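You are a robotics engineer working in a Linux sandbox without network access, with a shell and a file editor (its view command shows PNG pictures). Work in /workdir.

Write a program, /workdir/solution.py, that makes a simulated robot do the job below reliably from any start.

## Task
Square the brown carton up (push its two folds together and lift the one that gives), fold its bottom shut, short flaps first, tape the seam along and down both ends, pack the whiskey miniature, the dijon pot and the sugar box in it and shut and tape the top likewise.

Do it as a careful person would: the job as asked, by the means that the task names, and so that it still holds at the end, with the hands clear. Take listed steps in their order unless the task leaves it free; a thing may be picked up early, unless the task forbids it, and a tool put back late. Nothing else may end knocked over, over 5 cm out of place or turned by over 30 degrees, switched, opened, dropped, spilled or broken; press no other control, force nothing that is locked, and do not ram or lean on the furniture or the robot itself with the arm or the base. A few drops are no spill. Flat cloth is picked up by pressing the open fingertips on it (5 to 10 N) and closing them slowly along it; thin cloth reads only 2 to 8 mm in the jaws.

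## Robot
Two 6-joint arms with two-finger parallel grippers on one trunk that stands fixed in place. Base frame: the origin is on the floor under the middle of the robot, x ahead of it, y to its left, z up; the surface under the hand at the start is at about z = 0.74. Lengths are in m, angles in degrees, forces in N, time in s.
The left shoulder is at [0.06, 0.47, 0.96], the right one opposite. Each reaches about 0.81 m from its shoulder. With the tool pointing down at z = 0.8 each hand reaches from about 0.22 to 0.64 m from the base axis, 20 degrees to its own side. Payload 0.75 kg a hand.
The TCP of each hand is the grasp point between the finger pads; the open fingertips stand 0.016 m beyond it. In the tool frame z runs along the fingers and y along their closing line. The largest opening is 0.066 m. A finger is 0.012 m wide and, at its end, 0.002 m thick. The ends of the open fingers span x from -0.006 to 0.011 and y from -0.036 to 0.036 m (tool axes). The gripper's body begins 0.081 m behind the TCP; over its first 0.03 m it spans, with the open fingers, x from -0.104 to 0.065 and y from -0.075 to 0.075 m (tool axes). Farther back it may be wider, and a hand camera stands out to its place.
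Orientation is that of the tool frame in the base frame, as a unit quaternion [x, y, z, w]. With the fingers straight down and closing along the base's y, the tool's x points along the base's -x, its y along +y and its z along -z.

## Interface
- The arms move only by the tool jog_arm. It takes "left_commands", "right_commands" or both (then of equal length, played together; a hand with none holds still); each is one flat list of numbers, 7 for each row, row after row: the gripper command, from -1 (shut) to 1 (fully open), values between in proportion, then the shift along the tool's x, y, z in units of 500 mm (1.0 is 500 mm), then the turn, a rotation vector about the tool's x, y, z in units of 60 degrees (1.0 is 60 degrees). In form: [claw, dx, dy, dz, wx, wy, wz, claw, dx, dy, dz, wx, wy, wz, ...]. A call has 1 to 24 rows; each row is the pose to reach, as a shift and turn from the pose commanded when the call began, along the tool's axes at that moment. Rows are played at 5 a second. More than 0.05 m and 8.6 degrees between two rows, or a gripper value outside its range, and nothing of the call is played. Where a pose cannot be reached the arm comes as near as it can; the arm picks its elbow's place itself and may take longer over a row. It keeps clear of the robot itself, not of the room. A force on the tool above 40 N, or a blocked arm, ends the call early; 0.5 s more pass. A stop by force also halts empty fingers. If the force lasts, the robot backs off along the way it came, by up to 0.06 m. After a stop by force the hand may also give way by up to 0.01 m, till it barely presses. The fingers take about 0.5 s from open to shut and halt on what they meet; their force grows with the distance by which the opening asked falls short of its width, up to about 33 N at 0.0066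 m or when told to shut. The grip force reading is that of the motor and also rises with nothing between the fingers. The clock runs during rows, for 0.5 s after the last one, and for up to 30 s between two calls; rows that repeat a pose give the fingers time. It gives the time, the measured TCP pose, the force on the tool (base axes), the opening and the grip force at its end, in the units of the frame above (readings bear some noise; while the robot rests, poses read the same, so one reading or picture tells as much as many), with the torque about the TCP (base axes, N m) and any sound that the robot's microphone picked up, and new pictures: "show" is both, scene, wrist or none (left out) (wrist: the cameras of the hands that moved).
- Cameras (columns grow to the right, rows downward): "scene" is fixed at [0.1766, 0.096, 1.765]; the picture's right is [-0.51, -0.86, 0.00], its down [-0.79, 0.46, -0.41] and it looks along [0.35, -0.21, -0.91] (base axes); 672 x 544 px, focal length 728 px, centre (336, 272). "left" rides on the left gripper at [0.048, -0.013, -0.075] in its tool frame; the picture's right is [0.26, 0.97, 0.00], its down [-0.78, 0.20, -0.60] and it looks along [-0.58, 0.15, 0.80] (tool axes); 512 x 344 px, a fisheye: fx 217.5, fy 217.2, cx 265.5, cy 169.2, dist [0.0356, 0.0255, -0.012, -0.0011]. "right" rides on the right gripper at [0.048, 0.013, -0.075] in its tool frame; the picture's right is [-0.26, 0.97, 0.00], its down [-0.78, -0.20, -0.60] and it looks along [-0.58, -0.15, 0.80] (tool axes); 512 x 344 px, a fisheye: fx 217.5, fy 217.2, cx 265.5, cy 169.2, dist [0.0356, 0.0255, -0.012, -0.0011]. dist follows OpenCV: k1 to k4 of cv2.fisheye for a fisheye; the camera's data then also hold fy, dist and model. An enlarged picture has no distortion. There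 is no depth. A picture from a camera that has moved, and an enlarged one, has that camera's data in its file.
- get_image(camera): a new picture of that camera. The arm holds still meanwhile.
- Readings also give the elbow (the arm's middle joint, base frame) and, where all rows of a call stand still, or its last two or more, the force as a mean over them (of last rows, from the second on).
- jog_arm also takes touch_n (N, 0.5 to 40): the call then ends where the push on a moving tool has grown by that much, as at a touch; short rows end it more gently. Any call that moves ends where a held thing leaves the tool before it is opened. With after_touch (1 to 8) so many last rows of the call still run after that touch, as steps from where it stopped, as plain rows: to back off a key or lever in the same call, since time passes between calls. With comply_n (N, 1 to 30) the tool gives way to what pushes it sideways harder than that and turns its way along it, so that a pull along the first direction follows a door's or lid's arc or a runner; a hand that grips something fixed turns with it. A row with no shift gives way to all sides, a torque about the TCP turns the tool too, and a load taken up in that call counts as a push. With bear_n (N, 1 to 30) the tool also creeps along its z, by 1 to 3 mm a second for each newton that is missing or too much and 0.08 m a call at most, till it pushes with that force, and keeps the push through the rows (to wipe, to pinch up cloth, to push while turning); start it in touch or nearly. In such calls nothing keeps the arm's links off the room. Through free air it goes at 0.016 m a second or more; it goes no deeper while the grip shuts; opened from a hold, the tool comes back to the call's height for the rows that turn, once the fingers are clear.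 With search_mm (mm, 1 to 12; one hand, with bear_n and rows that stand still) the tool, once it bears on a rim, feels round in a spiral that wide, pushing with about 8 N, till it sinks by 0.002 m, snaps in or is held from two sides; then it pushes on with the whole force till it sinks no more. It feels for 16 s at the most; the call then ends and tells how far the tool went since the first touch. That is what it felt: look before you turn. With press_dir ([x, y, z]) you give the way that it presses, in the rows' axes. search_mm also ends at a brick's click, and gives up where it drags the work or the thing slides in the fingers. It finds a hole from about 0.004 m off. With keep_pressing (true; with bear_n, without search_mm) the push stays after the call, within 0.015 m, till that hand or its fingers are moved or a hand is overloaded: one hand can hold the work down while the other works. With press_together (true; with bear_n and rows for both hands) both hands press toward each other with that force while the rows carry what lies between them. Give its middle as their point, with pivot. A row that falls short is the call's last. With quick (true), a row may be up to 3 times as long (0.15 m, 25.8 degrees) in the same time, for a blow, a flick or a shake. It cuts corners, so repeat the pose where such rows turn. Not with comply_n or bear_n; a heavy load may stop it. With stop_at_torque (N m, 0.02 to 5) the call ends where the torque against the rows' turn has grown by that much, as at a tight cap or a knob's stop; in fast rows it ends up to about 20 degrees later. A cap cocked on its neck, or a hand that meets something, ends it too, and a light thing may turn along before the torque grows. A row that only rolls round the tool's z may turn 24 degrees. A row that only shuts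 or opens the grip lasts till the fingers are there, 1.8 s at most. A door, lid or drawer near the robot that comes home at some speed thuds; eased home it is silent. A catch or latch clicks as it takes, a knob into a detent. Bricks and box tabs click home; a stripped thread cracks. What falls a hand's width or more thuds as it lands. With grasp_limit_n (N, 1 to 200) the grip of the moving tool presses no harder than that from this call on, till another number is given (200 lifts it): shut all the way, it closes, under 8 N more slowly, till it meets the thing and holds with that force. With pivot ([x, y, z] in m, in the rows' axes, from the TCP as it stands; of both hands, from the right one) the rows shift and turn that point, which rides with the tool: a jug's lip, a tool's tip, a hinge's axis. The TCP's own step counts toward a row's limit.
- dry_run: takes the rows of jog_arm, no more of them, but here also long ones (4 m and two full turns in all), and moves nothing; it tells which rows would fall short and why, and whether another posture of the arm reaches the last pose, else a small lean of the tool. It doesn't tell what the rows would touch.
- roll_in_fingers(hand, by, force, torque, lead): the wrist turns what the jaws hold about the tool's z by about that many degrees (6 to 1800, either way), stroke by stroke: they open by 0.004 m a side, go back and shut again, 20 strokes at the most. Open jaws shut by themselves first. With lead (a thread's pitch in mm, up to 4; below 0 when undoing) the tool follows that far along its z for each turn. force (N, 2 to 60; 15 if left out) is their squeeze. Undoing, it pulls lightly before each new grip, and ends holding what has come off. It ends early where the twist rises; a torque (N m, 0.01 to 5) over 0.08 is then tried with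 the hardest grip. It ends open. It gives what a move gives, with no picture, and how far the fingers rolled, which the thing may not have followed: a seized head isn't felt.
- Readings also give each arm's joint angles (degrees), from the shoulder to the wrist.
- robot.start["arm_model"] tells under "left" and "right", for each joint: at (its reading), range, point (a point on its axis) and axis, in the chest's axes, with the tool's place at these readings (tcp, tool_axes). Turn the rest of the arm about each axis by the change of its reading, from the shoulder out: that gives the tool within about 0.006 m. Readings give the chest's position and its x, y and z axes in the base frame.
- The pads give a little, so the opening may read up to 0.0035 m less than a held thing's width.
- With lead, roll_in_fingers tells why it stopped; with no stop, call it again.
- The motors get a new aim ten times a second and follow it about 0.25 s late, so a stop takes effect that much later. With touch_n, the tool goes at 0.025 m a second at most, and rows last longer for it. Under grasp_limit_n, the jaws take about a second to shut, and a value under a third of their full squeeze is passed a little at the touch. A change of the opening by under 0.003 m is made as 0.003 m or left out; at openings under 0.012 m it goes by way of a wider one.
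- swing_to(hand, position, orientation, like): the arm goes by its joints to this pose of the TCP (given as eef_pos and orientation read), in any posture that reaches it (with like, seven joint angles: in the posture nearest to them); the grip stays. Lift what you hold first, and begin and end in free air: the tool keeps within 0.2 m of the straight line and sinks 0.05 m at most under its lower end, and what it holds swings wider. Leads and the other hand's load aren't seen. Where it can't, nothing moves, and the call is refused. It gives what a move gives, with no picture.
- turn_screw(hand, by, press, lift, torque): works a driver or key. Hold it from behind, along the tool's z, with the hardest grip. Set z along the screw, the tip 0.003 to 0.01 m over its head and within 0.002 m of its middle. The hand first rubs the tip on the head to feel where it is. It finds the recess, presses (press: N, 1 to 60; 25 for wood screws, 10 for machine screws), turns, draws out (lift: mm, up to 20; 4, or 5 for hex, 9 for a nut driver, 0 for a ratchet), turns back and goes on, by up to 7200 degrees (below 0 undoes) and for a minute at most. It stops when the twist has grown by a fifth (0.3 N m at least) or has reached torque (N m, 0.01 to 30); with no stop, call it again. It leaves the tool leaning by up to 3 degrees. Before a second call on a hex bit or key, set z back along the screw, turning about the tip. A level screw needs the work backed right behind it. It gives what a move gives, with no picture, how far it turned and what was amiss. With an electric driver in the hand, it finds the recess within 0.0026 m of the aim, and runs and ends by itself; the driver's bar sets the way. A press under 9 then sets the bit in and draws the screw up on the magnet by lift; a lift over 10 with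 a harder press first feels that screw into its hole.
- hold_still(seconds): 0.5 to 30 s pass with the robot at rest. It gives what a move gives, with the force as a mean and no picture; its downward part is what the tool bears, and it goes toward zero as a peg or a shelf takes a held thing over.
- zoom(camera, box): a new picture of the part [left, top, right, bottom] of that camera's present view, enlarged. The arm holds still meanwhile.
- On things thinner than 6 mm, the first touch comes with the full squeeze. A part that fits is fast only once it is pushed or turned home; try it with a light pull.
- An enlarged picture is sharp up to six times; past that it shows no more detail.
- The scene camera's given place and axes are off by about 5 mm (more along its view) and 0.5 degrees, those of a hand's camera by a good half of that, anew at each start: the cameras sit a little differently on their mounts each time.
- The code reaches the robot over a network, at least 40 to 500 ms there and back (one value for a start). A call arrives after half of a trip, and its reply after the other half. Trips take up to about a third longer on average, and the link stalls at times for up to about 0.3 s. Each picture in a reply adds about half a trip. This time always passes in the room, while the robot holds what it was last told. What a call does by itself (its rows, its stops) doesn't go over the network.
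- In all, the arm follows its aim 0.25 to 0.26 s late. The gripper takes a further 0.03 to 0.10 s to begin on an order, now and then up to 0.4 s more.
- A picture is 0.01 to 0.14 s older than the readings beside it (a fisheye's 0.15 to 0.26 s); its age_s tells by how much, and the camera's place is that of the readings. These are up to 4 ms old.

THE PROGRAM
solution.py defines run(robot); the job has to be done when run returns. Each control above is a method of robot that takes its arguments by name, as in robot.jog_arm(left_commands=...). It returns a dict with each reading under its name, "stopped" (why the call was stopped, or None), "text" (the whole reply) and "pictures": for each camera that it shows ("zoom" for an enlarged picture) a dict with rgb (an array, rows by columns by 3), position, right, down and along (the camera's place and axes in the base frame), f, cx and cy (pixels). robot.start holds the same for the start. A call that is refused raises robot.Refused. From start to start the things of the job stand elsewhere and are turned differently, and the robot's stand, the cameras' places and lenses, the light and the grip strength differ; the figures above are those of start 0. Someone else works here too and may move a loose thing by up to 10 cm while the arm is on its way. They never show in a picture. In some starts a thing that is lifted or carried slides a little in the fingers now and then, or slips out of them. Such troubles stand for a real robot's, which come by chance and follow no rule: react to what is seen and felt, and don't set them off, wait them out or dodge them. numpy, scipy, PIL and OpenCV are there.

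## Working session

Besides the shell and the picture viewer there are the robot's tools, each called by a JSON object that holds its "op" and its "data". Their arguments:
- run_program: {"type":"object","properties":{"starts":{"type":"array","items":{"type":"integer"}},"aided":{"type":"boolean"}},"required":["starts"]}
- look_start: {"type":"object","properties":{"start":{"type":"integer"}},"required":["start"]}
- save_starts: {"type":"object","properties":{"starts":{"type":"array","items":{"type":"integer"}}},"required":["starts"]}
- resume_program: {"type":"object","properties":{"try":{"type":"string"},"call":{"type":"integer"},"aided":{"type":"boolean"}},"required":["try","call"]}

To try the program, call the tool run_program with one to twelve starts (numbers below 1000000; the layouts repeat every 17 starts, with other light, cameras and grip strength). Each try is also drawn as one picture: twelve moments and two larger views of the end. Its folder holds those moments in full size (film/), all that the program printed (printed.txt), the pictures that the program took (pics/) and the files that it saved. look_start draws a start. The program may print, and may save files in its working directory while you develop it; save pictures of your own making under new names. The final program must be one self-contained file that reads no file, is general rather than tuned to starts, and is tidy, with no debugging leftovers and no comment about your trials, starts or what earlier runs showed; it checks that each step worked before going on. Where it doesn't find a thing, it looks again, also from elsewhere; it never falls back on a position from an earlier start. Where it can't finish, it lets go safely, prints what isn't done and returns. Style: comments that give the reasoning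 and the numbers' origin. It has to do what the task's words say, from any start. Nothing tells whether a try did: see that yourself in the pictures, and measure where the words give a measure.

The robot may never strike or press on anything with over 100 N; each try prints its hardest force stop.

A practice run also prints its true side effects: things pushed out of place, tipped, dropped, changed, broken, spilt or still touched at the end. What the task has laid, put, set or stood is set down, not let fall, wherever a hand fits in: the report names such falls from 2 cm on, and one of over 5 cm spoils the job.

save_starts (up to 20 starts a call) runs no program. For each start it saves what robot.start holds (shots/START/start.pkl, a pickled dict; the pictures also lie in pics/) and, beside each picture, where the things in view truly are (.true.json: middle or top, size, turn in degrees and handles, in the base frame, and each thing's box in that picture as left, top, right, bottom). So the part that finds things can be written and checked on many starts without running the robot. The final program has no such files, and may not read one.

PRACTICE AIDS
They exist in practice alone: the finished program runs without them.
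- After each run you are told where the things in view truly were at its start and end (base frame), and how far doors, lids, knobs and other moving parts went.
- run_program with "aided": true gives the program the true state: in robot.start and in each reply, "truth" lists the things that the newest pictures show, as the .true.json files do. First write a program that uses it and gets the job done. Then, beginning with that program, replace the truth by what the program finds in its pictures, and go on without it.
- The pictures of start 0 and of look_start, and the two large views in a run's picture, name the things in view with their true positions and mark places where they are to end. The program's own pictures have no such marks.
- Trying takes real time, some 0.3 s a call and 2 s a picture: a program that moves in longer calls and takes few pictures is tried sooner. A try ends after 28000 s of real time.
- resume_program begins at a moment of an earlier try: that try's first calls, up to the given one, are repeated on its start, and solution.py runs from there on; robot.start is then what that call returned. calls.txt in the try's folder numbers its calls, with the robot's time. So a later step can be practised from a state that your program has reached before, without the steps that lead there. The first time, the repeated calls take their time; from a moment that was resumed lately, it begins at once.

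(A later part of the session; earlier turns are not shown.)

```bash
cd /workdir && wc -l src/*.py dev/*.py
```

```text
   175 src/a_geometry.py
   301 src/b_rig.py
   116 src/c_fit.py
   154 src/d_things.py
   113 src/e_find.py
   169 src/f_sight.py
   164 src/g_bench.py
   205 src/h_goods.py
   195 src/i_erect.py
   221 src/j_flaps.py
   228 src/k_tape.py
    23 src/z_job.py
    13 dev/an1.py
    24 dev/an2.py
   220 dev/base.py
    14 dev/cal1.py
    32 dev/cal2.py
     6 dev/ed.py
     1 dev/exp.py
    33 dev/fake.py
     2 dev/go.py
     8 dev/ld.py
    17 dev/rect.py
   117 dev/shim.py
   274 dev/steps.py
    35 dev/survey.py
    28 dev/t1.py
    26 dev/t10.py
    14 dev/t11.py
     6 dev/t12.py
    11 dev/t13.py
    20 dev/t14.py
    16 dev/t15.py
    28 dev/t16.py
    29 dev/t17.py
    26 dev/t2.py
    18 dev/t3.py
    24 dev/t4.py
    36 dev/t5.py
    26 dev/t6.py
    15 dev/t7.py
     7 dev/t8.py
     8 dev/t9.py
    17 dev/vt.py
  3215 total
```

```bash
cd /workdir && cat src/a_geometry.py src/b_rig.py
```

```text
import re
from collections import Counter, namedtuple

import cv2
import numpy as np
from scipy.spatial.transform import Rotation

# ---------------------------------------------------------------------------
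# Geometry. Poses are 4x4 matrices, lengths in m, angles in degrees.
# ---------------------------------------------------------------------------

X, Y, Z = np.eye(3)
FINGERTIP = 0.016  # the fingertips stand this far beyond the TCP


class Trouble(Exception):
    """A step could not be done; the message says which."""


class Slipped(Trouble):
    """What a hand held has left it."""


def sin(deg):
    return np.sin(np.radians(deg))


def cos(deg):
    return np.cos(np.radians(deg))


def norm(v):
    return float(np.linalg.norm(v))


def unit(v):
    return np.asarray(v, float) / np.linalg.norm(v)


def level(v):
    """The horizontal direction of a vector."""
    return unit([v[0], v[1], 0.0])


def heading(v):
    return float(np.degrees(np.arctan2(v[1], v[0])))


def wrap(angle, period=360.0):
    return (angle + period / 2) % period - period / 2


def rot(axis, deg):
    x, y, z = unit(axis)
    K = np.array([[0, -z, y], [z, 0, -x], [-y, x, 0]])
    return np.eye(3) + sin(deg) * K + (1 - cos(deg)) * K @ K


def rotvec(R):
    return Rotation.from_matrix(R).as_rotvec(degrees=True)


def from_rotvec(v):
    return Rotation.from_rotvec(np.array(v, float), degrees=True).as_matrix()


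def pose(p=(0, 0, 0), R=np.eye(3)):
    T = np.eye(4)
    T[:3, :3], T[:3, 3] = R, p
    return T


def inv(T):
    return pose(-T[:3, :3].T @ T[:3, 3], T[:3, :3].T)


def put(T, points):
    """Points given in the frame T, in the frame that T is given in."""
    return np.asarray(points, float) @ T[:3, :3].T + T[:3, 3]


def shift(T, d):
    return pose(T[:3, 3] + np.asarray(d, float), T[:3, :3])


def about(T, point, axis, deg):
    R = rot(axis, deg)
    return pose(point + R @ (T[:3, 3] - point), R @ T[:3, :3])


def twist(x, point):
    """The motion that turns about a point by the rotation vector x[3:] and shifts by x[:3]."""
    R = from_rotvec(x[3:6])
    return pose(point - R @ point + x[:3], R)


def blend(A, B, t):
    turn = from_rotvec(t * rotvec(A[:3, :3].T @ B[:3, :3]))
    return pose(A[:3, 3] + t * (B[:3, 3] - A[:3, 3]), A[:3, :3] @ turn)


def apart(A, B):
    """Distance and angle between two poses."""
    return norm(A[:3, 3] - B[:3, 3]), norm(rotvec(A[:3, :3].T @ B[:3, :3]))


def aim(z, y):
    """Tool axes with the fingers along z and the closing line as near to y as can be."""
    z = unit(z)
    x = unit(np.cross(y, z))
    return np.column_stack([x, np.cross(z, x), z])


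def tip_at(p, R):
    """The TCP pose that puts the middle of the fingertips at p."""
    return pose(np.asarray(p, float) - FINGERTIP * R[:, 2], R)


DOWN = aim(-Z, Y)


# ---------------------------------------------------------------------------
# Cameras
# ---------------------------------------------------------------------------

def project(pic, points):
    """Pixel (column, row) of points in a picture."""
    d = np.asarray(points, float) - pic['position']
    x, y, z = d @ pic['right'], d @ pic['down'], d @ pic['along']
    if pic.get('model') == 'fisheye':
        r = np.maximum(np.hypot(x, y), 1e-9)
        t = np.minimum(np.arctan2(r, z), 1.5)
        k = pic['dist']
        s = t * (1 + k[0] * t**2 + k[1] * t**4 + k[2] * t**6 + k[3] * t**8) / r
    else:
        s = 1 / np.maximum(z, 1e-3)
    return np.stack([pic['cx'] + pic['f'] * x * s, pic['cy'] + pic.get('fy', pic['f']) * y * s], -1)


def rays(pic, pixels):
    """Unit directions in which pixels look."""
    pixels = np.asarray(pixels, float)
    x = (pixels[..., 0] - pic['cx']) / pic['f']
    y = (pixels[..., 1] - pic['cy']) / pic.get('fy', pic['f'])
    z = np.ones_like(x)
    if pic.get('model') == 'fisheye':
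        r = t = np.maximum(np.hypot(x, y), 1e-9)
        k = pic['dist']
        for _ in range(8):
            t = r / (1 + k[0] * t**2 + k[1] * t**4 + k[2] * t**6 + k[3] * t**8)
        x, y, z = x * np.sin(t) / r, y * np.sin(t) / r, np.cos(t)
    d = x[..., None] * pic['right'] + y[..., None] * pic['down'] + z[..., None] * pic['along']
    return d / np.linalg.norm(d, axis=-1, keepdims=True)


def on_plane(pic, pixels, z):
    """Where pixels meet the level plane at height z."""
    d = rays(pic, pixels)
    return pic['position'] + d * ((z - pic['position'][2]) / np.minimum(d[..., 2], -1e-3))[..., None]


def camera_pose(pic):
    return pose(pic['position'], aim(pic['along'], pic['down']))


def moved(pic, T):
    """The picture with its camera carried along by the rigid motion T."""
    axes = {k: T[:3, :3] @ pic[k] for k in ('right', 'down', 'along')}
    return {**pic, **axes, 'position': put(T, pic['position'])}


def in_view(pic, pixels, margin=2):
    rows, cols = pic['rgb'].shape[:2]
    u, v = pixels[..., 0], pixels[..., 1]
    return (u >= margin) & (u < cols - 1 - margin) & (v >= margin) & (v < rows - 1 - margin)


# ---------------------------------------------------------------------------
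# The arms
# ---------------------------------------------------------------------------

OPEN = 0.066   # widest opening of the jaws
SHUT = 0.0
CAMERA = np.array([0.048, 0, -0.075])  # in the tool frame
CLEAR = 0.95   # a hand that stays above this height passes over the carton's flaps
DECK = (0.175, 0.833)  # x and z of the front edge of the deck that the arms stand on
# Corners of the hand in the tool frame: fingertips, rail, camera and the bracket opposite it.
HULL = np.array([[0, 0.036, 0.016], [0, -0.036, 0.016], [0, 0.075, -0.081], [0, -0.075, -0.081],
                 [0.065, 0, -0.07], [-0.104, 0.02, -0.081], [-0.104, -0.02, -0.081]])


class Arm:
    """One arm: its kinematics, how it trails its command, and what is known of its errors.

    All poses that go in and out are true ones: the offsets of the joints'
    readings, which Sight estimates, are taken care of here.
    """

    JOINTS = [0, 1, 3, 4, 5, 6]  # the third of the seven readings is a dummy
    UPPER, FORE, HAND, KINK = 0.3058, 0.300, 0.200, 11.23  # links and the upper arm's bend, from arm_model
    EASY_REACH = 0.58  # shoulder to wrist; farther out the elbow is nearly straight and hard to steer

    def __init__(self, name, start):
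        self.name = name
        self.out = Y if name == 'left' else -Y  # toward its own side
        model = start['arm_model'][name]
        self.shoulder = np.add(start['chest position'], model['point'][1])
        self.low, self.high = np.array(model['range'])[self.JOINTS].T
        self.offset = np.zeros(6)      # true joint angles minus their readings
        self.drag = np.zeros(6)        # -1 to 1: the way each joint last moved against its friction
        self.holding = None
        self.read(start)
        self.jaws = min(self.opening, OPEN)
        self.sync()

    def read(self, reply):
        get = lambda key: reply[f'{self.name}_{key}']
        self.reading = pose(get('eef_pos'), Rotation.from_quat(get('orientation')).as_matrix())
        self.force, self.torque, self.opening = np.array(get('force')), np.array(get('torque')), get('opening')
        # The pose is read more finely than the angles, so take them from it where they agree.
        coarse, fine = np.array(get('joint angles'))[self.JOINTS], self.solve(self.reading)
        self.q = fine if fine is not None and np.abs(fine - coarse).max() < 3 else coarse

    @property
    def pose(self):
        return self.chain(self.q + self.offset)[0]

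    def sync(self):
        """Take the present place as the goal, and infer the command that holds the arm there."""
        self.goal_q = self.q + self.offset
        self.goal = self.pose
        self.command = self.command_for(self.goal_q, self.drag)

    def chain(self, q):
        """The tool's pose, the joints' axes and a point on each axis."""
        s = -self.out[1]
        base = rot(Z, s * q[0])
        elbow = self.shoulder + self.UPPER * (base @ rot(Y, q[1] + self.KINK))[:, 2]
        fore = base @ rot(Y, q[1] + q[2])
        wrist = elbow + self.FORE * fore[:, 2]
        rolled = fore @ rot(Z, s * q[3])
        R = rolled @ rot(Y, q[4]) @ rot(Z, s * q[5])
        axes = np.array([s * Z, base[:, 1], base[:, 1], s * fore[:, 2], rolled[:, 1], s * R[:, 2]])
        points = np.array([self.shoulder, self.shoulder, elbow, wrist, wrist, wrist])
        return pose(wrist + self.HAND * R[:, 2], R), axes, points

    def wrist(self, T):
        return T[:3, 3] - self.HAND * T[:3, 2] - self.shoulder

    def solve(self, T):
        """Joint angles for a pose, elbow up and wrist unflipped as at the start; None if there are none."""
        w = self.wrist(T)
        d, s = norm(w), -self.out[1]
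        if not 0.1 < d < self.UPPER + self.FORE - 0.001:
            return None
        slope = np.degrees(np.arctan2(np.hypot(w[0], w[1]), w[2]))
        a, b = (np.degrees(np.arccos((one**2 + d * d - other**2) / (2 * one * d)))
                for one, other in ((self.UPPER, self.FORE), (self.FORE, self.UPPER)))
        M = (rot(Z, heading(w)) @ rot(Y, slope + b)).T @ T[:3, :3]
        q = np.array([s * heading(w), slope - a - self.KINK, a + b + self.KINK, s * heading(M[:, 2]),
                      np.degrees(np.arccos(np.clip(M[2, 2], -1, 1))), s * heading([-M[2, 0], M[2, 1]])])
        return q if (q > self.low).all() and (q < self.high).all() else None

    def easy(self, T, reach=EASY_REACH, bend=14):
        """Is the pose well within reach, off the joints' ends, the straight wrist and the robot's deck?"""
        q, hull = self.solve(T), put(T, HULL)
        return (q is not None and norm(self.wrist(T)) <= reach and q[4] > bend
                and (q > self.low + 6).all() and (q < self.high - 6).all()
                and not ((hull[:, 0] < DECK[0] + 0.02) & (hull[:, 2] < DECK[1] + 0.05)).any())

    def lean(self, T, axis, least=0):
        """The pose tilted about its fingertips, wrist toward the shoulder, as far as the reach needs."""
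        tip = put(T, [0, 0, FINGERTIP])
        sign = -np.sign(np.cross(axis, -T[:3, 2]) @ self.wrist(T))
        for angle in range(least, 50):
            leaning = about(T, tip, axis, sign * angle)
            if norm(self.wrist(leaning)) <= self.EASY_REACH:
                break
        return leaning

    def above(self, T, height):
        """The pose raised till the whole hand clears a height, and drawn in if that is out of reach."""
        T = shift(T, Z * max(0.0, height - put(T, HULL)[:, 2].min()))
        w = self.wrist(T)
        room = np.sqrt(max((self.EASY_REACH + 0.01)**2 - w[2]**2, 0.01))
        return shift(T, -level(w) * max(0.0, np.hypot(w[0], w[1]) - room))

    def viewing(self, target, offset, spin=0):
        """A pose to look at a target from that far off it, or from nearer the shoulder if need be.

        The camera looks 36 degrees inward, at the fingertips; the free half of
        its picture is centred 15 degrees off the fingers' direction.
        """
        eye = np.add(target, offset)
        for _ in range(40):
            R = aim(target - eye, rot(Z, spin) @ Y) @ rot(Y, 15)
            T = pose(eye - R @ CAMERA, R)
            if self.easy(T):
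                return T
            eye = eye + 0.01 * level(self.shoulder - eye) * np.sign(norm(self.wrist(T)) - 0.4)
        raise Trouble(f'the {self.name} hand cannot look at {np.round(target, 2)}')

    def command_for(self, q, drag):
        """The pose to command so that the arm comes to rest at the true angles q.

        Each joint stops short by its friction and sags under the links' weight;
        the figures are fitted to readings against commands over the workspace.
        """
        T, axes, points = self.chain(q)

        def torque(weight, point, carried_by):
            return (axes * np.cross(point - points, -weight * Z)).sum(1) * (np.arange(6) < carried_by)

        own = torque(8.8, points[2], 2) + torque(6.9, points[3], 3) + torque(7.8, points[3] + 0.09 * T[:3, 2], 5)
        sag = np.array([0, 0.18, -0.12, 0.03, 0, 0]) + np.array([0, 0.142, 0.125, 0.45, 0.45, 0]) * own
        friction = np.array([0.19, 0.58, 0.3, 0.24, 0.24, 0.18]) + np.array([0, 0.068, 0.035, 0, 0, 0]) * np.abs(own)
        return self.chain(np.clip(q - self.offset - sag + friction * drag, self.low + 1, self.high - 1))[0]

    def row(self, goal, jaws, before):
        """One row of a move, after the row before."""
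        q = self.solve(goal)
        if q is None or np.abs(q - before.goal_q).max() > 90:
            raise Trouble(f'the {self.name} hand cannot reach {goal[:3, 3].round(2)}')
        drag = np.clip(before.drag + (q - before.goal_q) / 0.12, -1, 1)
        return Row(goal, q, drag, self.command_for(q, drag), jaws)


Row = namedtuple('Row', 'goal goal_q drag command jaws')


class Rig:
    """Both arms, moved along paths of true poses."""

    def __init__(self, robot):
        self.robot = robot
        self.left, self.right = self.arms = Arm('left', robot.start), Arm('right', robot.start)
        self.heard = Counter()  # how often each sound has come

    def call(self, control, **arguments):
        reply = getattr(self.robot, control)(**arguments)
        if 'left_eef_pos' in reply:
            for arm in self.arms:
                arm.read(reply)
        for sounds in re.findall(r'heard: (.*)', reply['text']):
            self.heard.update(re.findall(r'\w+', sounds))
        return reply

    def rows(self, paths, jaws, step, turn, rest):
        """The paths cut into rows that jog_arm takes; the hands pass their waypoints together."""
        paths = {arm: list(np.reshape(path, (-1, 4, 4))) for arm, path in paths.items()}
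        for arm in jaws:
            paths.setdefault(arm, [arm.goal])
        count = max(map(len, paths.values()))
        widths, rows = {}, {}
        for arm, path in paths.items():
            paths[arm] = [arm.goal] + path + path[-1:] * (count - len(path))
            width = np.broadcast_to(jaws.get(arm, arm.jaws), count)
            widths[arm] = [arm.jaws if np.ndim(jaws.get(arm)) else width[0], *width]
            rows[arm] = [Row(arm.goal, arm.goal_q, arm.drag, arm.command, widths[arm][0])]
        for i in range(count):
            gaps = np.array([apart(path[i], path[i + 1]) for path in paths.values()])
            parts = max(1, int(np.ceil((gaps / [step, turn]).max())))
            for t in np.arange(1, parts + 1) / parts:
                new = {arm: arm.row(blend(path[i], path[i + 1], t), np.interp(t, [0, 1], widths[arm][i:i + 2]),
                                    rows[arm][-1]) for arm, path in paths.items()}
                # Reversing a joint's friction can make the command jump past a row's limit.
                jumps = np.array([apart(rows[arm][-1].command, new[arm].command) for arm in new])
                pieces = max(1, int(np.ceil((jumps / [0.048, 8.3]).max())))
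                for arm, row in new.items():
                    last = rows[arm][-1].command
                    rows[arm] += [row._replace(command=blend(last, row.command, (k + 1) / pieces))
                                  for k in range(pieces)]
        return {arm: made[1:] + made[-1:] * rest for arm, made in rows.items()}

    def go(self, paths, jaws=None, step=0.028, turn=5.5, rest=0, touch=None):
        """Move each arm through its poses; jaws gives an opening, or one for each pose.

        With touch (N) the move ends where the hand meets something, and True is
        returned. Any other stop raises Trouble.
        """
        rows = self.rows(paths, jaws or {}, step, turn, rest)
        total, done = len(next(iter(rows.values()))), 0
        size = int(np.ceil(total / np.ceil(total / 24)))
        while done < total:
            arguments = {'touch_n': touch} if touch else {}
            for arm in rows:
                moves = [(row.jaws, inv(arm.command) @ row.command) for row in rows[arm][done:done + size]]
                arguments[arm.name + '_commands'] = [
                    float(v) for width, D in moves
                    for v in (np.clip(2 * width / OPEN - 1, -1, 1), *D[:3, 3] / 0.5, *rotvec(D[:3, :3]) / 60)]
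            reply = self.call('jog_arm', **arguments)
            why = reply['stopped'] or ''
            at = re.search(r'row (\d+)', why)
            done = min(total, done + (int(at.group(1)) if at else size))
            for arm in rows:
                arm.goal, arm.goal_q, arm.drag, arm.command, arm.jaws = rows[arm][done - 1]
            short = re.search(r'\w+ hand out of reach.*', reply['text'])
            if why or short:
                touched = 'as was asked' in why
                for arm in rows:
                    # After a touch the command keeps its lead on the arm; after other stops it has none.
                    arm.drag = arm.drag * touched
                    arm.sync()
                if touched:
                    return True
                if short or 'left the tool' not in why:
                    raise Trouble(why or short.group(0))
                # A flap that springs off a finger is reported like a lost hold.
                for arm in rows:
                    if arm.holding and arm.opening < 0.012:
                        raise Slipped(f'the {arm.holding} slipped out of the fingers')
                ahead = {arm: made[min(done, total - 1):] for arm, made in rows.items()}
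                return self.go({arm: [row.goal for row in made] for arm, made in ahead.items()},
                               {arm: [row.jaws for row in made] for arm, made in ahead.items()},
                               step, turn, 0, touch)
        return False

    def by(self, shifts, **options):
        return self.go({arm: shift(arm.goal, d) for arm, d in shifts.items()}, **options)

    def grip(self, jaws):
        """Set the openings and give the fingers time."""
        self.go({}, jaws, rest=3)

    def reach(self, paths, **options):
        """Move through free air and work off what the arms still lack at the end."""
        self.go(paths, **options)
        goals = {arm: arm.goal for arm in paths}
        for _ in range(3):
            off = {arm: T for arm, T in goals.items() if apart(arm.pose, T)[0] > 0.0015}
            if not off:
                return
            for arm in off:
                arm.sync()
            self.go(off)

    def travel(self, targets, jaws=None, height=CLEAR):
        """Up, across by the joints at a safe height, and down to the targets."""
        paths = {}
        for arm, T in targets.items():
            ends = [arm.solve(arm.above(P, height)) for P in (arm.goal, T)]
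            if ends[0] is None or ends[1] is None:
                raise Trouble(f'the {arm.name} hand has no way to {T[:3, 3].round(2)}')
            paths[arm] = ends
        count = 1 + int(max(np.abs(b - a).max() for a, b in paths.values()) / 5)
        self.go({arm: arm.above(arm.goal, height) for arm in targets})
        self.go({arm: [arm.above(arm.chain(a + (b - a) * (k + 1) / count)[0], height) for k in range(count)]
                 for arm, (a, b) in paths.items()}, jaws, step=0.04, turn=7.5)
        self.reach(targets)

    def feel(self, arm, T, force, near):
        """Move toward T till the hand meets something; returns how far short of T it is then.

        The joints' friction reads as a force, most of all when a move begins. So the first 4 mm go
        unwatched, and a touch that is not near T counts only if a firmer try gets no farther.
        """
        self.go({arm: blend(arm.goal, T, 0.004 / max(apart(arm.goal, T)[0], 0.004))})
        short = np.inf
        for firmer in (0, 8, 8, 8, 8, 8):
            if not self.go({arm: T}, step=0.004, touch=force + firmer):
                return 0.0
            before, short = short, apart(arm.pose, T)[0]
            if short < near or before - short < 0.003:
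                break
        return short

    def bear(self, goals, most, jaws=None):
        """Push on toward the goals against what resists, aiming at most that far beyond them."""
        extra = {arm: np.zeros(3) for arm in goals}
        for _ in range(4):
            self.go({arm: shift(T, extra[arm]) for arm, T in goals.items()}, jaws, step=0.006, rest=1)
            lacking = {arm: T[:3, 3] - arm.pose[:3, 3] for arm, T in goals.items()}
            if max(map(norm, lacking.values())) < 0.003:
                return
            for arm, d in lacking.items():
                extra[arm] = (extra[arm] + d) * min(1.0, most / max(norm(extra[arm] + d), 1e-6))
```

```bash
cd /workdir && cat src/c_fit.py src/d_things.py src/e_find.py
```

```text
# ---------------------------------------------------------------------------
# Fitting wire models to the edges in a picture
# ---------------------------------------------------------------------------

class Edges:
    """How far each pixel is from an edge, for each of twelve edge directions."""

    BINS = 12

    def __init__(self, pic, mask=None):
        rgb = pic['rgb'].astype(np.float32)
        # Logarithms make a step count the same in sun and shade.
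        img = np.log(rgb + 20)
        self.rows, self.cols = rgb.shape[:2]
        near = True if mask is None else cv2.dilate(mask.astype(np.uint8), np.ones((7, 7), np.uint8)) > 0
        v, u = np.mgrid[-10:11, -10:11].astype(np.float32)
        strength = []
        for i in range(self.BINS):
            c, s = cos(180 * i / self.BINS), sin(180 * i / self.BINS)
            across, along = u * c + v * s, v * c - u * s
            # A long, narrow derivative: straight edges add up, grain and corrugation do not.
            kernel = across * np.exp(-across**2 / 2.4 - along**2 / 28)
            step = cv2.filter2D(img, -1, kernel / np.abs(kernel).sum() * 2)
            strength.append(np.sqrt((step**2).mean(2)))
        strongest = np.max(strength, 0)
        self.dist = np.empty((2, self.BINS, self.rows, self.cols), np.float32)
        for i, g in enumerate(strength):
            c, s = cos(180 * i / self.BINS), sin(180 * i / self.BINS)
            ridge = near & (g > 0.8 * strongest)
            for sign in (1, -1):
                move = np.float32([[1, 0, sign * c], [0, 1, sign * s]])
                ridge &= g >= cv2.warpAffine(g, move, (self.cols, self.rows))
            for k, least in enumerate((0.05, 0.14)):  # faint and clear steps in brightness
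                free = (~(ridge & (g > least))).astype(np.uint8)
                self.dist[k, i] = cv2.distanceTransform(free, cv2.DIST_L2, 3)

    def support(self, pixels, tangents, blur):
        """0 to 1 for each point: does an edge of its direction pass within about blur pixels?"""
        normal = np.degrees(np.arctan2(tangents[:, 0], -tangents[:, 1]))
        i = np.round(normal * self.BINS / 180).astype(int) % self.BINS
        u = np.clip(np.round(pixels[..., 0]), 0, self.cols - 1).astype(int)
        v = np.clip(np.round(pixels[..., 1]), 0, self.rows - 1).astype(int)
        d = np.minimum(self.dist[:, i, v, u], 200)
        return np.exp(-0.5 * (d / blur)**2).mean(0)


def wire(edges, model, x):
    """Pixels and directions of the model points that can be seen, and which these are."""
    pic, points, tangents, seen = model(x, True)
    pixels = project(pic, points)
    seen = seen & in_view(pic, pixels)
    return pixels[seen], (project(pic, points + 0.001 * tangents) - pixels)[seen], seen


def match(edges, model, x, blur=1.6):
    """The share of the model's outline that lies on edges."""
    pixels, tangents, _ = wire(edges, model, x)
    return float(edges.support(pixels, tangents, blur).mean()) if len(pixels) >= 8 else 0.0


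def slopes(model, x, spread, seen):
    """How the seen points' pixels move as each free number grows by its spread."""
    def pixels(y):
        pic, points, _, _ = model(y, False)
        return project(pic, points[seen])

    here = pixels(x)
    return np.array([(pixels(x + 0.05 * spread * (np.arange(len(x)) == j)) - here) / 0.05
                     for j in np.flatnonzero(spread)])


def doubt(edges, model, x, spread):
    """Covariance of a fit, from the points that lie on edges.

    Neighbours on an edge err together, so each counts as good to 2.5 pixels only.
    """
    pixels, tangents, seen = wire(edges, model, x)
    across = tangents[:, ::-1] * [1, -1] / np.maximum(np.linalg.norm(tangents, axis=1), 1e-9)[:, None]
    J = (slopes(model, x, spread, seen) * across).sum(2) * edges.support(pixels, tangents, 1.6) / 2.5
    free = np.flatnonzero(spread)
    cov = np.zeros((len(x), len(x)))
    cov[np.ix_(free, free)] = np.linalg.inv(J @ J.T + 0.04 * np.eye(len(J))) * np.outer(spread[free], spread[free])
    return cov


def fit(edges, model, start, spread, blur=10.0, tries=2):
    """The model's numbers that lay its outline best on the edges, and the match.

    model(x, hide) gives the camera, points on its edges, their directions and
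    which are seen. The search draws many candidates about the estimate, keeps
    the best and narrows down, while the edges count from ever nearer.
    """
    start, spread = np.asarray(start, float), np.asarray(spread, float)
    free = np.flatnonzero(spread)
    random = np.random.default_rng(0)
    best = (-1.0, 0.0, start)
    for attempt in range(tries):
        mean, cov = np.zeros(len(free)), np.eye(len(free))
        x = start.copy()
        for step, width in enumerate(np.geomspace(blur / (1 + attempt), 1.2, 18)):
            pixels, tangents, seen = wire(edges, model, x)
            if len(pixels) < 8:
                break
            draws = random.multivariate_normal(np.zeros(len(free)), cov, 1200 if step < 3 else 400)
            draws[0] = 0
            places = pixels + np.tensordot(draws, slopes(model, x, spread, seen), 1)
            score = edges.support(places, tangents, width).mean(1) - 0.004 * ((mean + draws)**2).sum(1)
            elite = draws[np.argsort(-score)[:30]]
            mean = mean + elite.mean(0)
            cov = 0.6 * np.atleast_2d(np.cov(elite.T)) + 0.4 * cov
            x[free] = start[free] + mean * spread[free]
        quality = match(edges, model, x)
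        best = max(best, (quality - 0.004 * mean @ mean, quality, x), key=lambda b: b[0])
    return best[2], best[1]


# ---------------------------------------------------------------------------
# The carton. Its frame lies in the middle of the four walls, x along the long
# walls, z toward the end that is being worked on.
# ---------------------------------------------------------------------------

CARD = 0.0035                 # thickness
LONG, SHORT = 0.1018, 0.0718  # from the middle to the middle of the end and side walls
HINGE_LONG, HINGE_SHORT = 0.0505, 0.0465  # from the middle to the flaps' creases
FLAP = 0.071
FOLD = 0.17                   # from the middle of the flat carton to either fold
SIDE_OF = {'far': X, 'near': -X, 'left': Y, 'right': -Y}


def panels(skew, upper, lower):
    """Walls and flaps as (middle, hinge direction, direction away from it, half sizes, skipped edges).

    upper and lower hold the flaps' angles in the order of SIDE_OF: 0 is in line
    with the wall, 90 is shut.
    """
    across = np.array([sin(skew), cos(skew), 0])
    out = []
    for i, side in enumerate(SIDE_OF.values()):
        if i < 2:
            middle, u, half, hinge = side * LONG, across, 0.07, HINGE_SHORT
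        else:
            middle, u, half, hinge = side[1] * SHORT * across, X, 0.1, HINGE_LONG
        normal = np.cross(u, Z)
        normal *= np.sign(normal @ side)
        # A crease shows as an edge only once it is well bent.
        out.append((middle, u, Z, half, hinge, (abs(lower[i]) < 25, abs(upper[i]) < 25)))
        for end, angle in ((Z, upper[i]), (-Z, lower[i])):
            v = cos(angle) * end - sin(angle) * normal
            out.append((middle + hinge * end + v * FLAP / 2, u, v, half - 0.003, FLAP / 2, (True, False)))
    return out


def flat_panels():
    """The same for the flat carton: x along its creases, y toward the left fold, z up from the board."""
    out = []
    for y, z, half, hinge in ((0.10, 0.008, 0.07, HINGE_SHORT), (-0.07, 0.011, 0.1, HINGE_LONG),
                              (0.07, 0.002, 0.1, HINGE_LONG), (-0.10, 0.004, 0.07, HINGE_SHORT)):
        # The short walls slope from the lower layer to the upper one.
        middle, u = np.array([0, y, z]), rot(X, -2 * (half < 0.1)) @ Y
        out.append((middle, u, X, half, hinge, (True, True)))
        out += [(middle + end * (hinge + FLAP / 2), u, end, half - 0.003, FLAP / 2, (True, False)) for end in (X, -X)]
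    return out


def _panel_samples():
    """Points on the rim of a unit panel: (u, v, face), the edge's direction and its outward normal."""
    rows = []
    for face in (-1, 1):
        for s in (-1, 1):
            rows += [(t, s, face, 1, 0, 0, s) for t in np.linspace(-0.92, 0.92, 14)]
            rows += [(s, t, face, 0, 1, s, 0) for t in np.linspace(-0.85, 0.85, 7)]
    return np.array(rows, float)


RIM = _panel_samples()


def carton_wire(T, plates, eye=None):
    """Points on the carton's edges, their directions and, given an eye, which it can see."""
    middle, u, v, hu, hv, skip = (np.array(column) for column in zip(*plates))
    n = np.cross(u, v)
    axes = np.stack([u, v, n], 1)
    size = np.stack([hu, hv, np.full(len(hu), CARD / 2)], 1)
    points = middle[:, None] + (RIM[None, :, :3] * size[:, None]) @ axes
    tangents = RIM[:, 3:5] @ axes[:, :2]
    seen = None
    if eye is not None:
        eye = put(inv(T), eye)
        sight = eye - points
        face = (sight * n[:, None]).sum(2) * RIM[:, 2] > 0
        rim = (sight * (RIM[:, 5:7] @ axes[:, :2])).sum(2) > 0
        seen = (face | rim) & ~(skip[:, :1] & (RIM[:, 6] < 0)) & ~(skip[:, 1:] & (RIM[:, 6] > 0))
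        for k in range(len(plates)):
            p, e = (points - middle[k]) @ axes[k].T, axes[k] @ (eye - middle[k])
            t = p[..., 2] / np.where(np.abs(p[..., 2] - e[2]) < 1e-9, 1e-9, p[..., 2] - e[2])
            hit = p + t[..., None] * (e - p)
            hidden = (t > 0) & (t < 1) & (np.abs(hit[..., 0]) < hu[k] + 0.002) & (np.abs(hit[..., 1]) < hv[k] + 0.002)
            hidden[k] = False
            seen &= ~hidden
        seen = seen.ravel()
    return put(T, points.reshape(-1, 3)), tangents.reshape(-1, 3) @ T[:3, :3].T, seen


# ---------------------------------------------------------------------------
# The other things, as upright cylinders (middle, radius, half height) and
# blocks (middle, half sizes), with sizes taken from their pictures
# ---------------------------------------------------------------------------

TABLE, BOARD = 0.74, 0.752  # heights of their tops
BOARD_HALF = (0.185, 0.42)

# mark and grip: how far over its middle the coloured part is, and where the fingers take it
Good = namedtuple('Good', 'colour mark grip size parts')
GOODS = {
    'whiskey miniature': Good('amber', 0.005, 0.005, (0.04, 0.04, 0.08),
                              [((0, 0, -0.013), 0.0195, 0.026), ((0, 0, 0.034), 0.0095, 0.006)]),
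    'dijon pot': Good('green', 0.028, 0.018, (0.052, 0.052, 0.066),
                      [((0, 0, -0.006), 0.025, 0.026), ((0, 0, 0.027), 0.0258, 0.006)]),
    'sugar box': Good('red', 0.0, 0.02, (0.056, 0.04, 0.078), [((0, 0, 0), (0.028, 0.02, 0.039))]),
}

# The tape gun as it lies: origin in the roller's middle, x from the handle toward it, z up.
HUB = np.array([-0.1045, 0.06, 0.0])
HANDLE = np.array([-0.23, 0.033, 0.0])
GUN = [(HUB, 0.054, 0.024), (HUB, 0.0375, 0.025), ((0, 0, 0), 0.011, 0.026), (HANDLE, (0.061, 0.0105, 0.015))]
GUN_HALF_WIDTH = 0.029


def solid_wire(T, parts, eye, hide):
    """Like carton_wire, for a thing made of cylinders and blocks."""
    eye = put(inv(T), eye)
    points, tangents = [], []
    for middle, *size in parts:
        if len(size) == 2:
            radius, half = size
            a = np.arange(0, 360, 360 / int(12 + 900 * radius))
            ring = np.column_stack([cos(a), sin(a), 0 * a])
            for end in (-half, half):
                points.append(middle + radius * ring + end * Z)
                tangents.append(np.cross(Z, ring))
            # Its flanks are outlined where the line of sight grazes them.
            toward = (eye - middle) * [1, 1, 0]
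            if norm(toward) > 0:
                graze = np.degrees(np.arccos(min(1.0, radius / norm(toward))))
                heights = np.outer(np.linspace(-0.9, 0.9, int(2 + 300 * half)) * half, Z)
                for turn in (graze, -graze):
                    points.append(middle + rot(Z, turn) @ unit(toward) * radius + heights)
                    tangents.append(np.tile(Z, (len(heights), 1)))
        else:
            half = np.array(size[0])
            for k in range(3):
                run = np.outer(np.linspace(-0.9, 0.9, int(2 + 300 * half[k])), np.eye(3)[k])
                for corner in ((0, 1, 1), (0, 1, -1), (0, -1, 1), (0, -1, -1)):
                    points.append(middle + (run + np.roll(corner, k)) * half)
                    tangents.append(np.tile(np.eye(3)[k], (len(run), 1)))
    points, tangents, seen = np.vstack(points), np.vstack(tangents), None
    if hide:
        sight = (eye - points) / np.linalg.norm(eye - points, axis=1)[:, None]
        probes = points + np.geomspace(0.002, 0.09, 12)[:, None, None] * sight
        # Edges that point at the eye are too short in the picture to count.
        seen = np.abs((sight * tangents).sum(1)) < 0.93
        for middle, *size in parts:
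            d = np.abs(probes - middle) + 0.0003
            if len(size) == 2:
                seen &= ~((np.hypot(d[..., 0], d[..., 1]) < size[0]) & (d[..., 2] < size[1])).any(0)
            else:
                seen &= ~(d < size[0]).all(2).any(0)
    return put(T, points), tangents @ T[:3, :3].T, seen


# ---------------------------------------------------------------------------
# Finding things in a picture
# ---------------------------------------------------------------------------

def colours(pic):
    """Masks by colour. The measures are log(red/green) and log(green/blue), which shade leaves alone."""
    log = np.log(cv2.blur(pic['rgb'], (3, 3)).astype(np.float32) + 8)
    u, v, bright = log[..., 0] - log[..., 1], log[..., 1] - log[..., 2], log[..., 1]
    grey = (np.abs(u) < 0.22) & (np.abs(v) < 0.22) & (bright > 4.3)
    # Each camera has its own cast; what is nearly grey shows it.
    if grey.mean() > 0.02:
        u, v = u - np.median(u[grey]), v - np.median(v[grey])
    lit = log.max(2) > 3.7
    return {'grey': (np.abs(u) < 0.09) & (np.abs(v) < 0.12) & (bright > 4.3),
            'brown': (u > 0.03) & (u < 0.6) & (v > 0.12) & lit,  # card, tape and, alas, wood
            'red': (u > 0.5) & (u - v > 0.25) & lit,
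            'green': (u < -0.04) & (v > 0.17) & lit,
            'amber': (v > 0.85) & (u > 0.25) & lit}


def find_rectangle(pic, height, half, inside, outside, turns):
    """The level rectangle whose rim best parts two colours, and the share of the rim that does."""
    cell, band = 0.005, 0.025
    x, y = np.mgrid[0:1:cell, -1:0.8:cell]
    pixels = project(pic, np.dstack([x, y, np.full_like(x, height)])).astype(np.float32)
    masks = colours(pic)
    top_view = cv2.remap(masks[inside].astype(np.float32) - masks[outside], pixels, None, cv2.INTER_LINEAR)
    n = int((np.hypot(*half) + band) / cell) + 1
    dx, dy = np.mgrid[-n:n + 1, -n:n + 1] * cell
    best = (-1.0, None)
    for turn in turns:
        beyond = np.maximum(np.abs(dx * cos(turn) + dy * sin(turn)) - half[0],
                            np.abs(dy * cos(turn) - dx * sin(turn)) - half[1])
        rim = (-np.sign(beyond) * (np.abs(beyond) < band)).astype(np.float32)
        score = cv2.filter2D(top_view, -1, rim / np.abs(rim).sum(), borderType=cv2.BORDER_CONSTANT)
        k = score.argmax()
        best = max(best, (score.flat[k], pose([x.flat[k], y.flat[k], height], rot(Z, turn))), key=lambda b: b[0])
    return best[1], best[0]


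def blobs(pic, colour, height, least):
    """Patches of a colour, largest first, as (pixel, area in m2 if it lay at that height)."""
    mask = cv2.morphologyEx(colours(pic)[colour].astype(np.uint8), cv2.MORPH_CLOSE, np.ones((5, 5), np.uint8))
    _, _, stats, middles = cv2.connectedComponentsWithStats(mask)
    found = []
    for pixel, count in zip(middles[1:], stats[1:, cv2.CC_STAT_AREA]):
        area = count * (norm(on_plane(pic, pixel, height) - pic['position']) / pic['f'])**2
        if count > 12 and area > least:
            found.append((pixel, area))
    return sorted(found, key=lambda f: -f[1])


def fit_solid(pic, edges, parts, T, spread, tries=1):
    """Refine a thing's pose; spread is for shifts along and turns about the base's axes."""
    def placed(x):
        return twist(x, T[:3, 3]) @ T

    def model(x, hide):
        return (pic, *solid_wire(placed(x), parts, pic['position'], hide))

    blur = max(3.0, 0.7 * spread[0] * pic['f'] / norm(T[:3, 3] - pic['position']))
    x, quality = fit(edges, model, np.zeros(6), spread, blur, tries)
    return placed(x), quality


def past_rim(board, p):
    """How far a place lies outside the board; below zero on it."""
    return (np.abs(put(inv(board), p))[:2] - BOARD_HALF).max()


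def fit_good(pic, edges, good, pixel, board):
    """The pose, standing or lying, that best explains a patch of a good's colour, and how well."""
    sizes = np.array(good.size)
    square = sizes[0] != sizes[1]
    rests = [rot(Z, a) for a in (range(0, 180, 30) if square else [0])]
    rests += [rot(Z, a) @ rot(X, 90) for a in range(0, 180 if square else 360, 30)]
    rests += [rot(Z, a) @ rot(Y, 90) for a in (range(0, 180, 30) if square else [])]
    mask = colours(pic)[good.colour]
    best = (-1.0, None, 0.0)
    for R in rests:
        standing, half = R[2, 2] > 0.9, np.abs(R[2]) @ sizes / 2
        mark = good.mark * R[:, 2] + (0.6 * half * Z if square else 0)
        past = past_rim(board, on_plane(pic, pixel, BOARD + half + mark[2]) - mark)
        floor = np.interp(past, [-0.008, 0.012], [BOARD, TABLE])
        start = pose(on_plane(pic, pixel, floor + half + mark[2]) - mark, R)
        lean = 8 if -0.005 < past < 0.035 else 0.5  # it may lean on the board's rim
        T, quality = fit_solid(pic, edges, good.parts, start,
                               [0.009, 0.009, 0.003, lean, lean, 0 if standing and not square else 15])
        # The outline has to enclose the colour; and things mostly stand.
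        outline = project(pic, solid_wire(T, good.parts, pic['position'], False)[0])
        inner = cv2.fillConvexPoly(np.zeros(mask.shape, np.uint8), cv2.convexHull(outline.astype(np.int32)), 1)
        around = cv2.dilate(inner, np.ones((21, 21), np.uint8))
        quality *= (mask & (inner > 0)).sum() / max(1, (mask & (around > 0)).sum())
        best = max(best, (quality + 0.05 * standing, T, quality), key=lambda b: b[0])
    return best[1], best[2]


def find_gun(pic):
    """The lying tape gun by its red hub and red handle: its pose and the match, or None."""
    height = BOARD + GUN_HALF_WIDTH
    reds = blobs(pic, 'red', height + 0.02, 0.0008)[:4]
    edges, best = Edges(pic), None
    for hub, area in reds:
        for handle, _ in reds:
            a, b = on_plane(pic, hub, height + 0.025), on_plane(pic, handle, height + 0.008)
            if 0.003 < area < 0.007 and 0.08 < norm(a - b) < 0.16:
                R = rot(Z, heading(a - b) - heading(HUB - HANDLE))
                start = pose([*(a - R @ HUB)[:2], height], R)
                found = fit_solid(pic, edges, GUN, start, [0.007, 0.007, 0.002, 0.5, 0.5, 4], tries=2)
                best = found if best is None or found[1] > best[1] else best
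    return best
```

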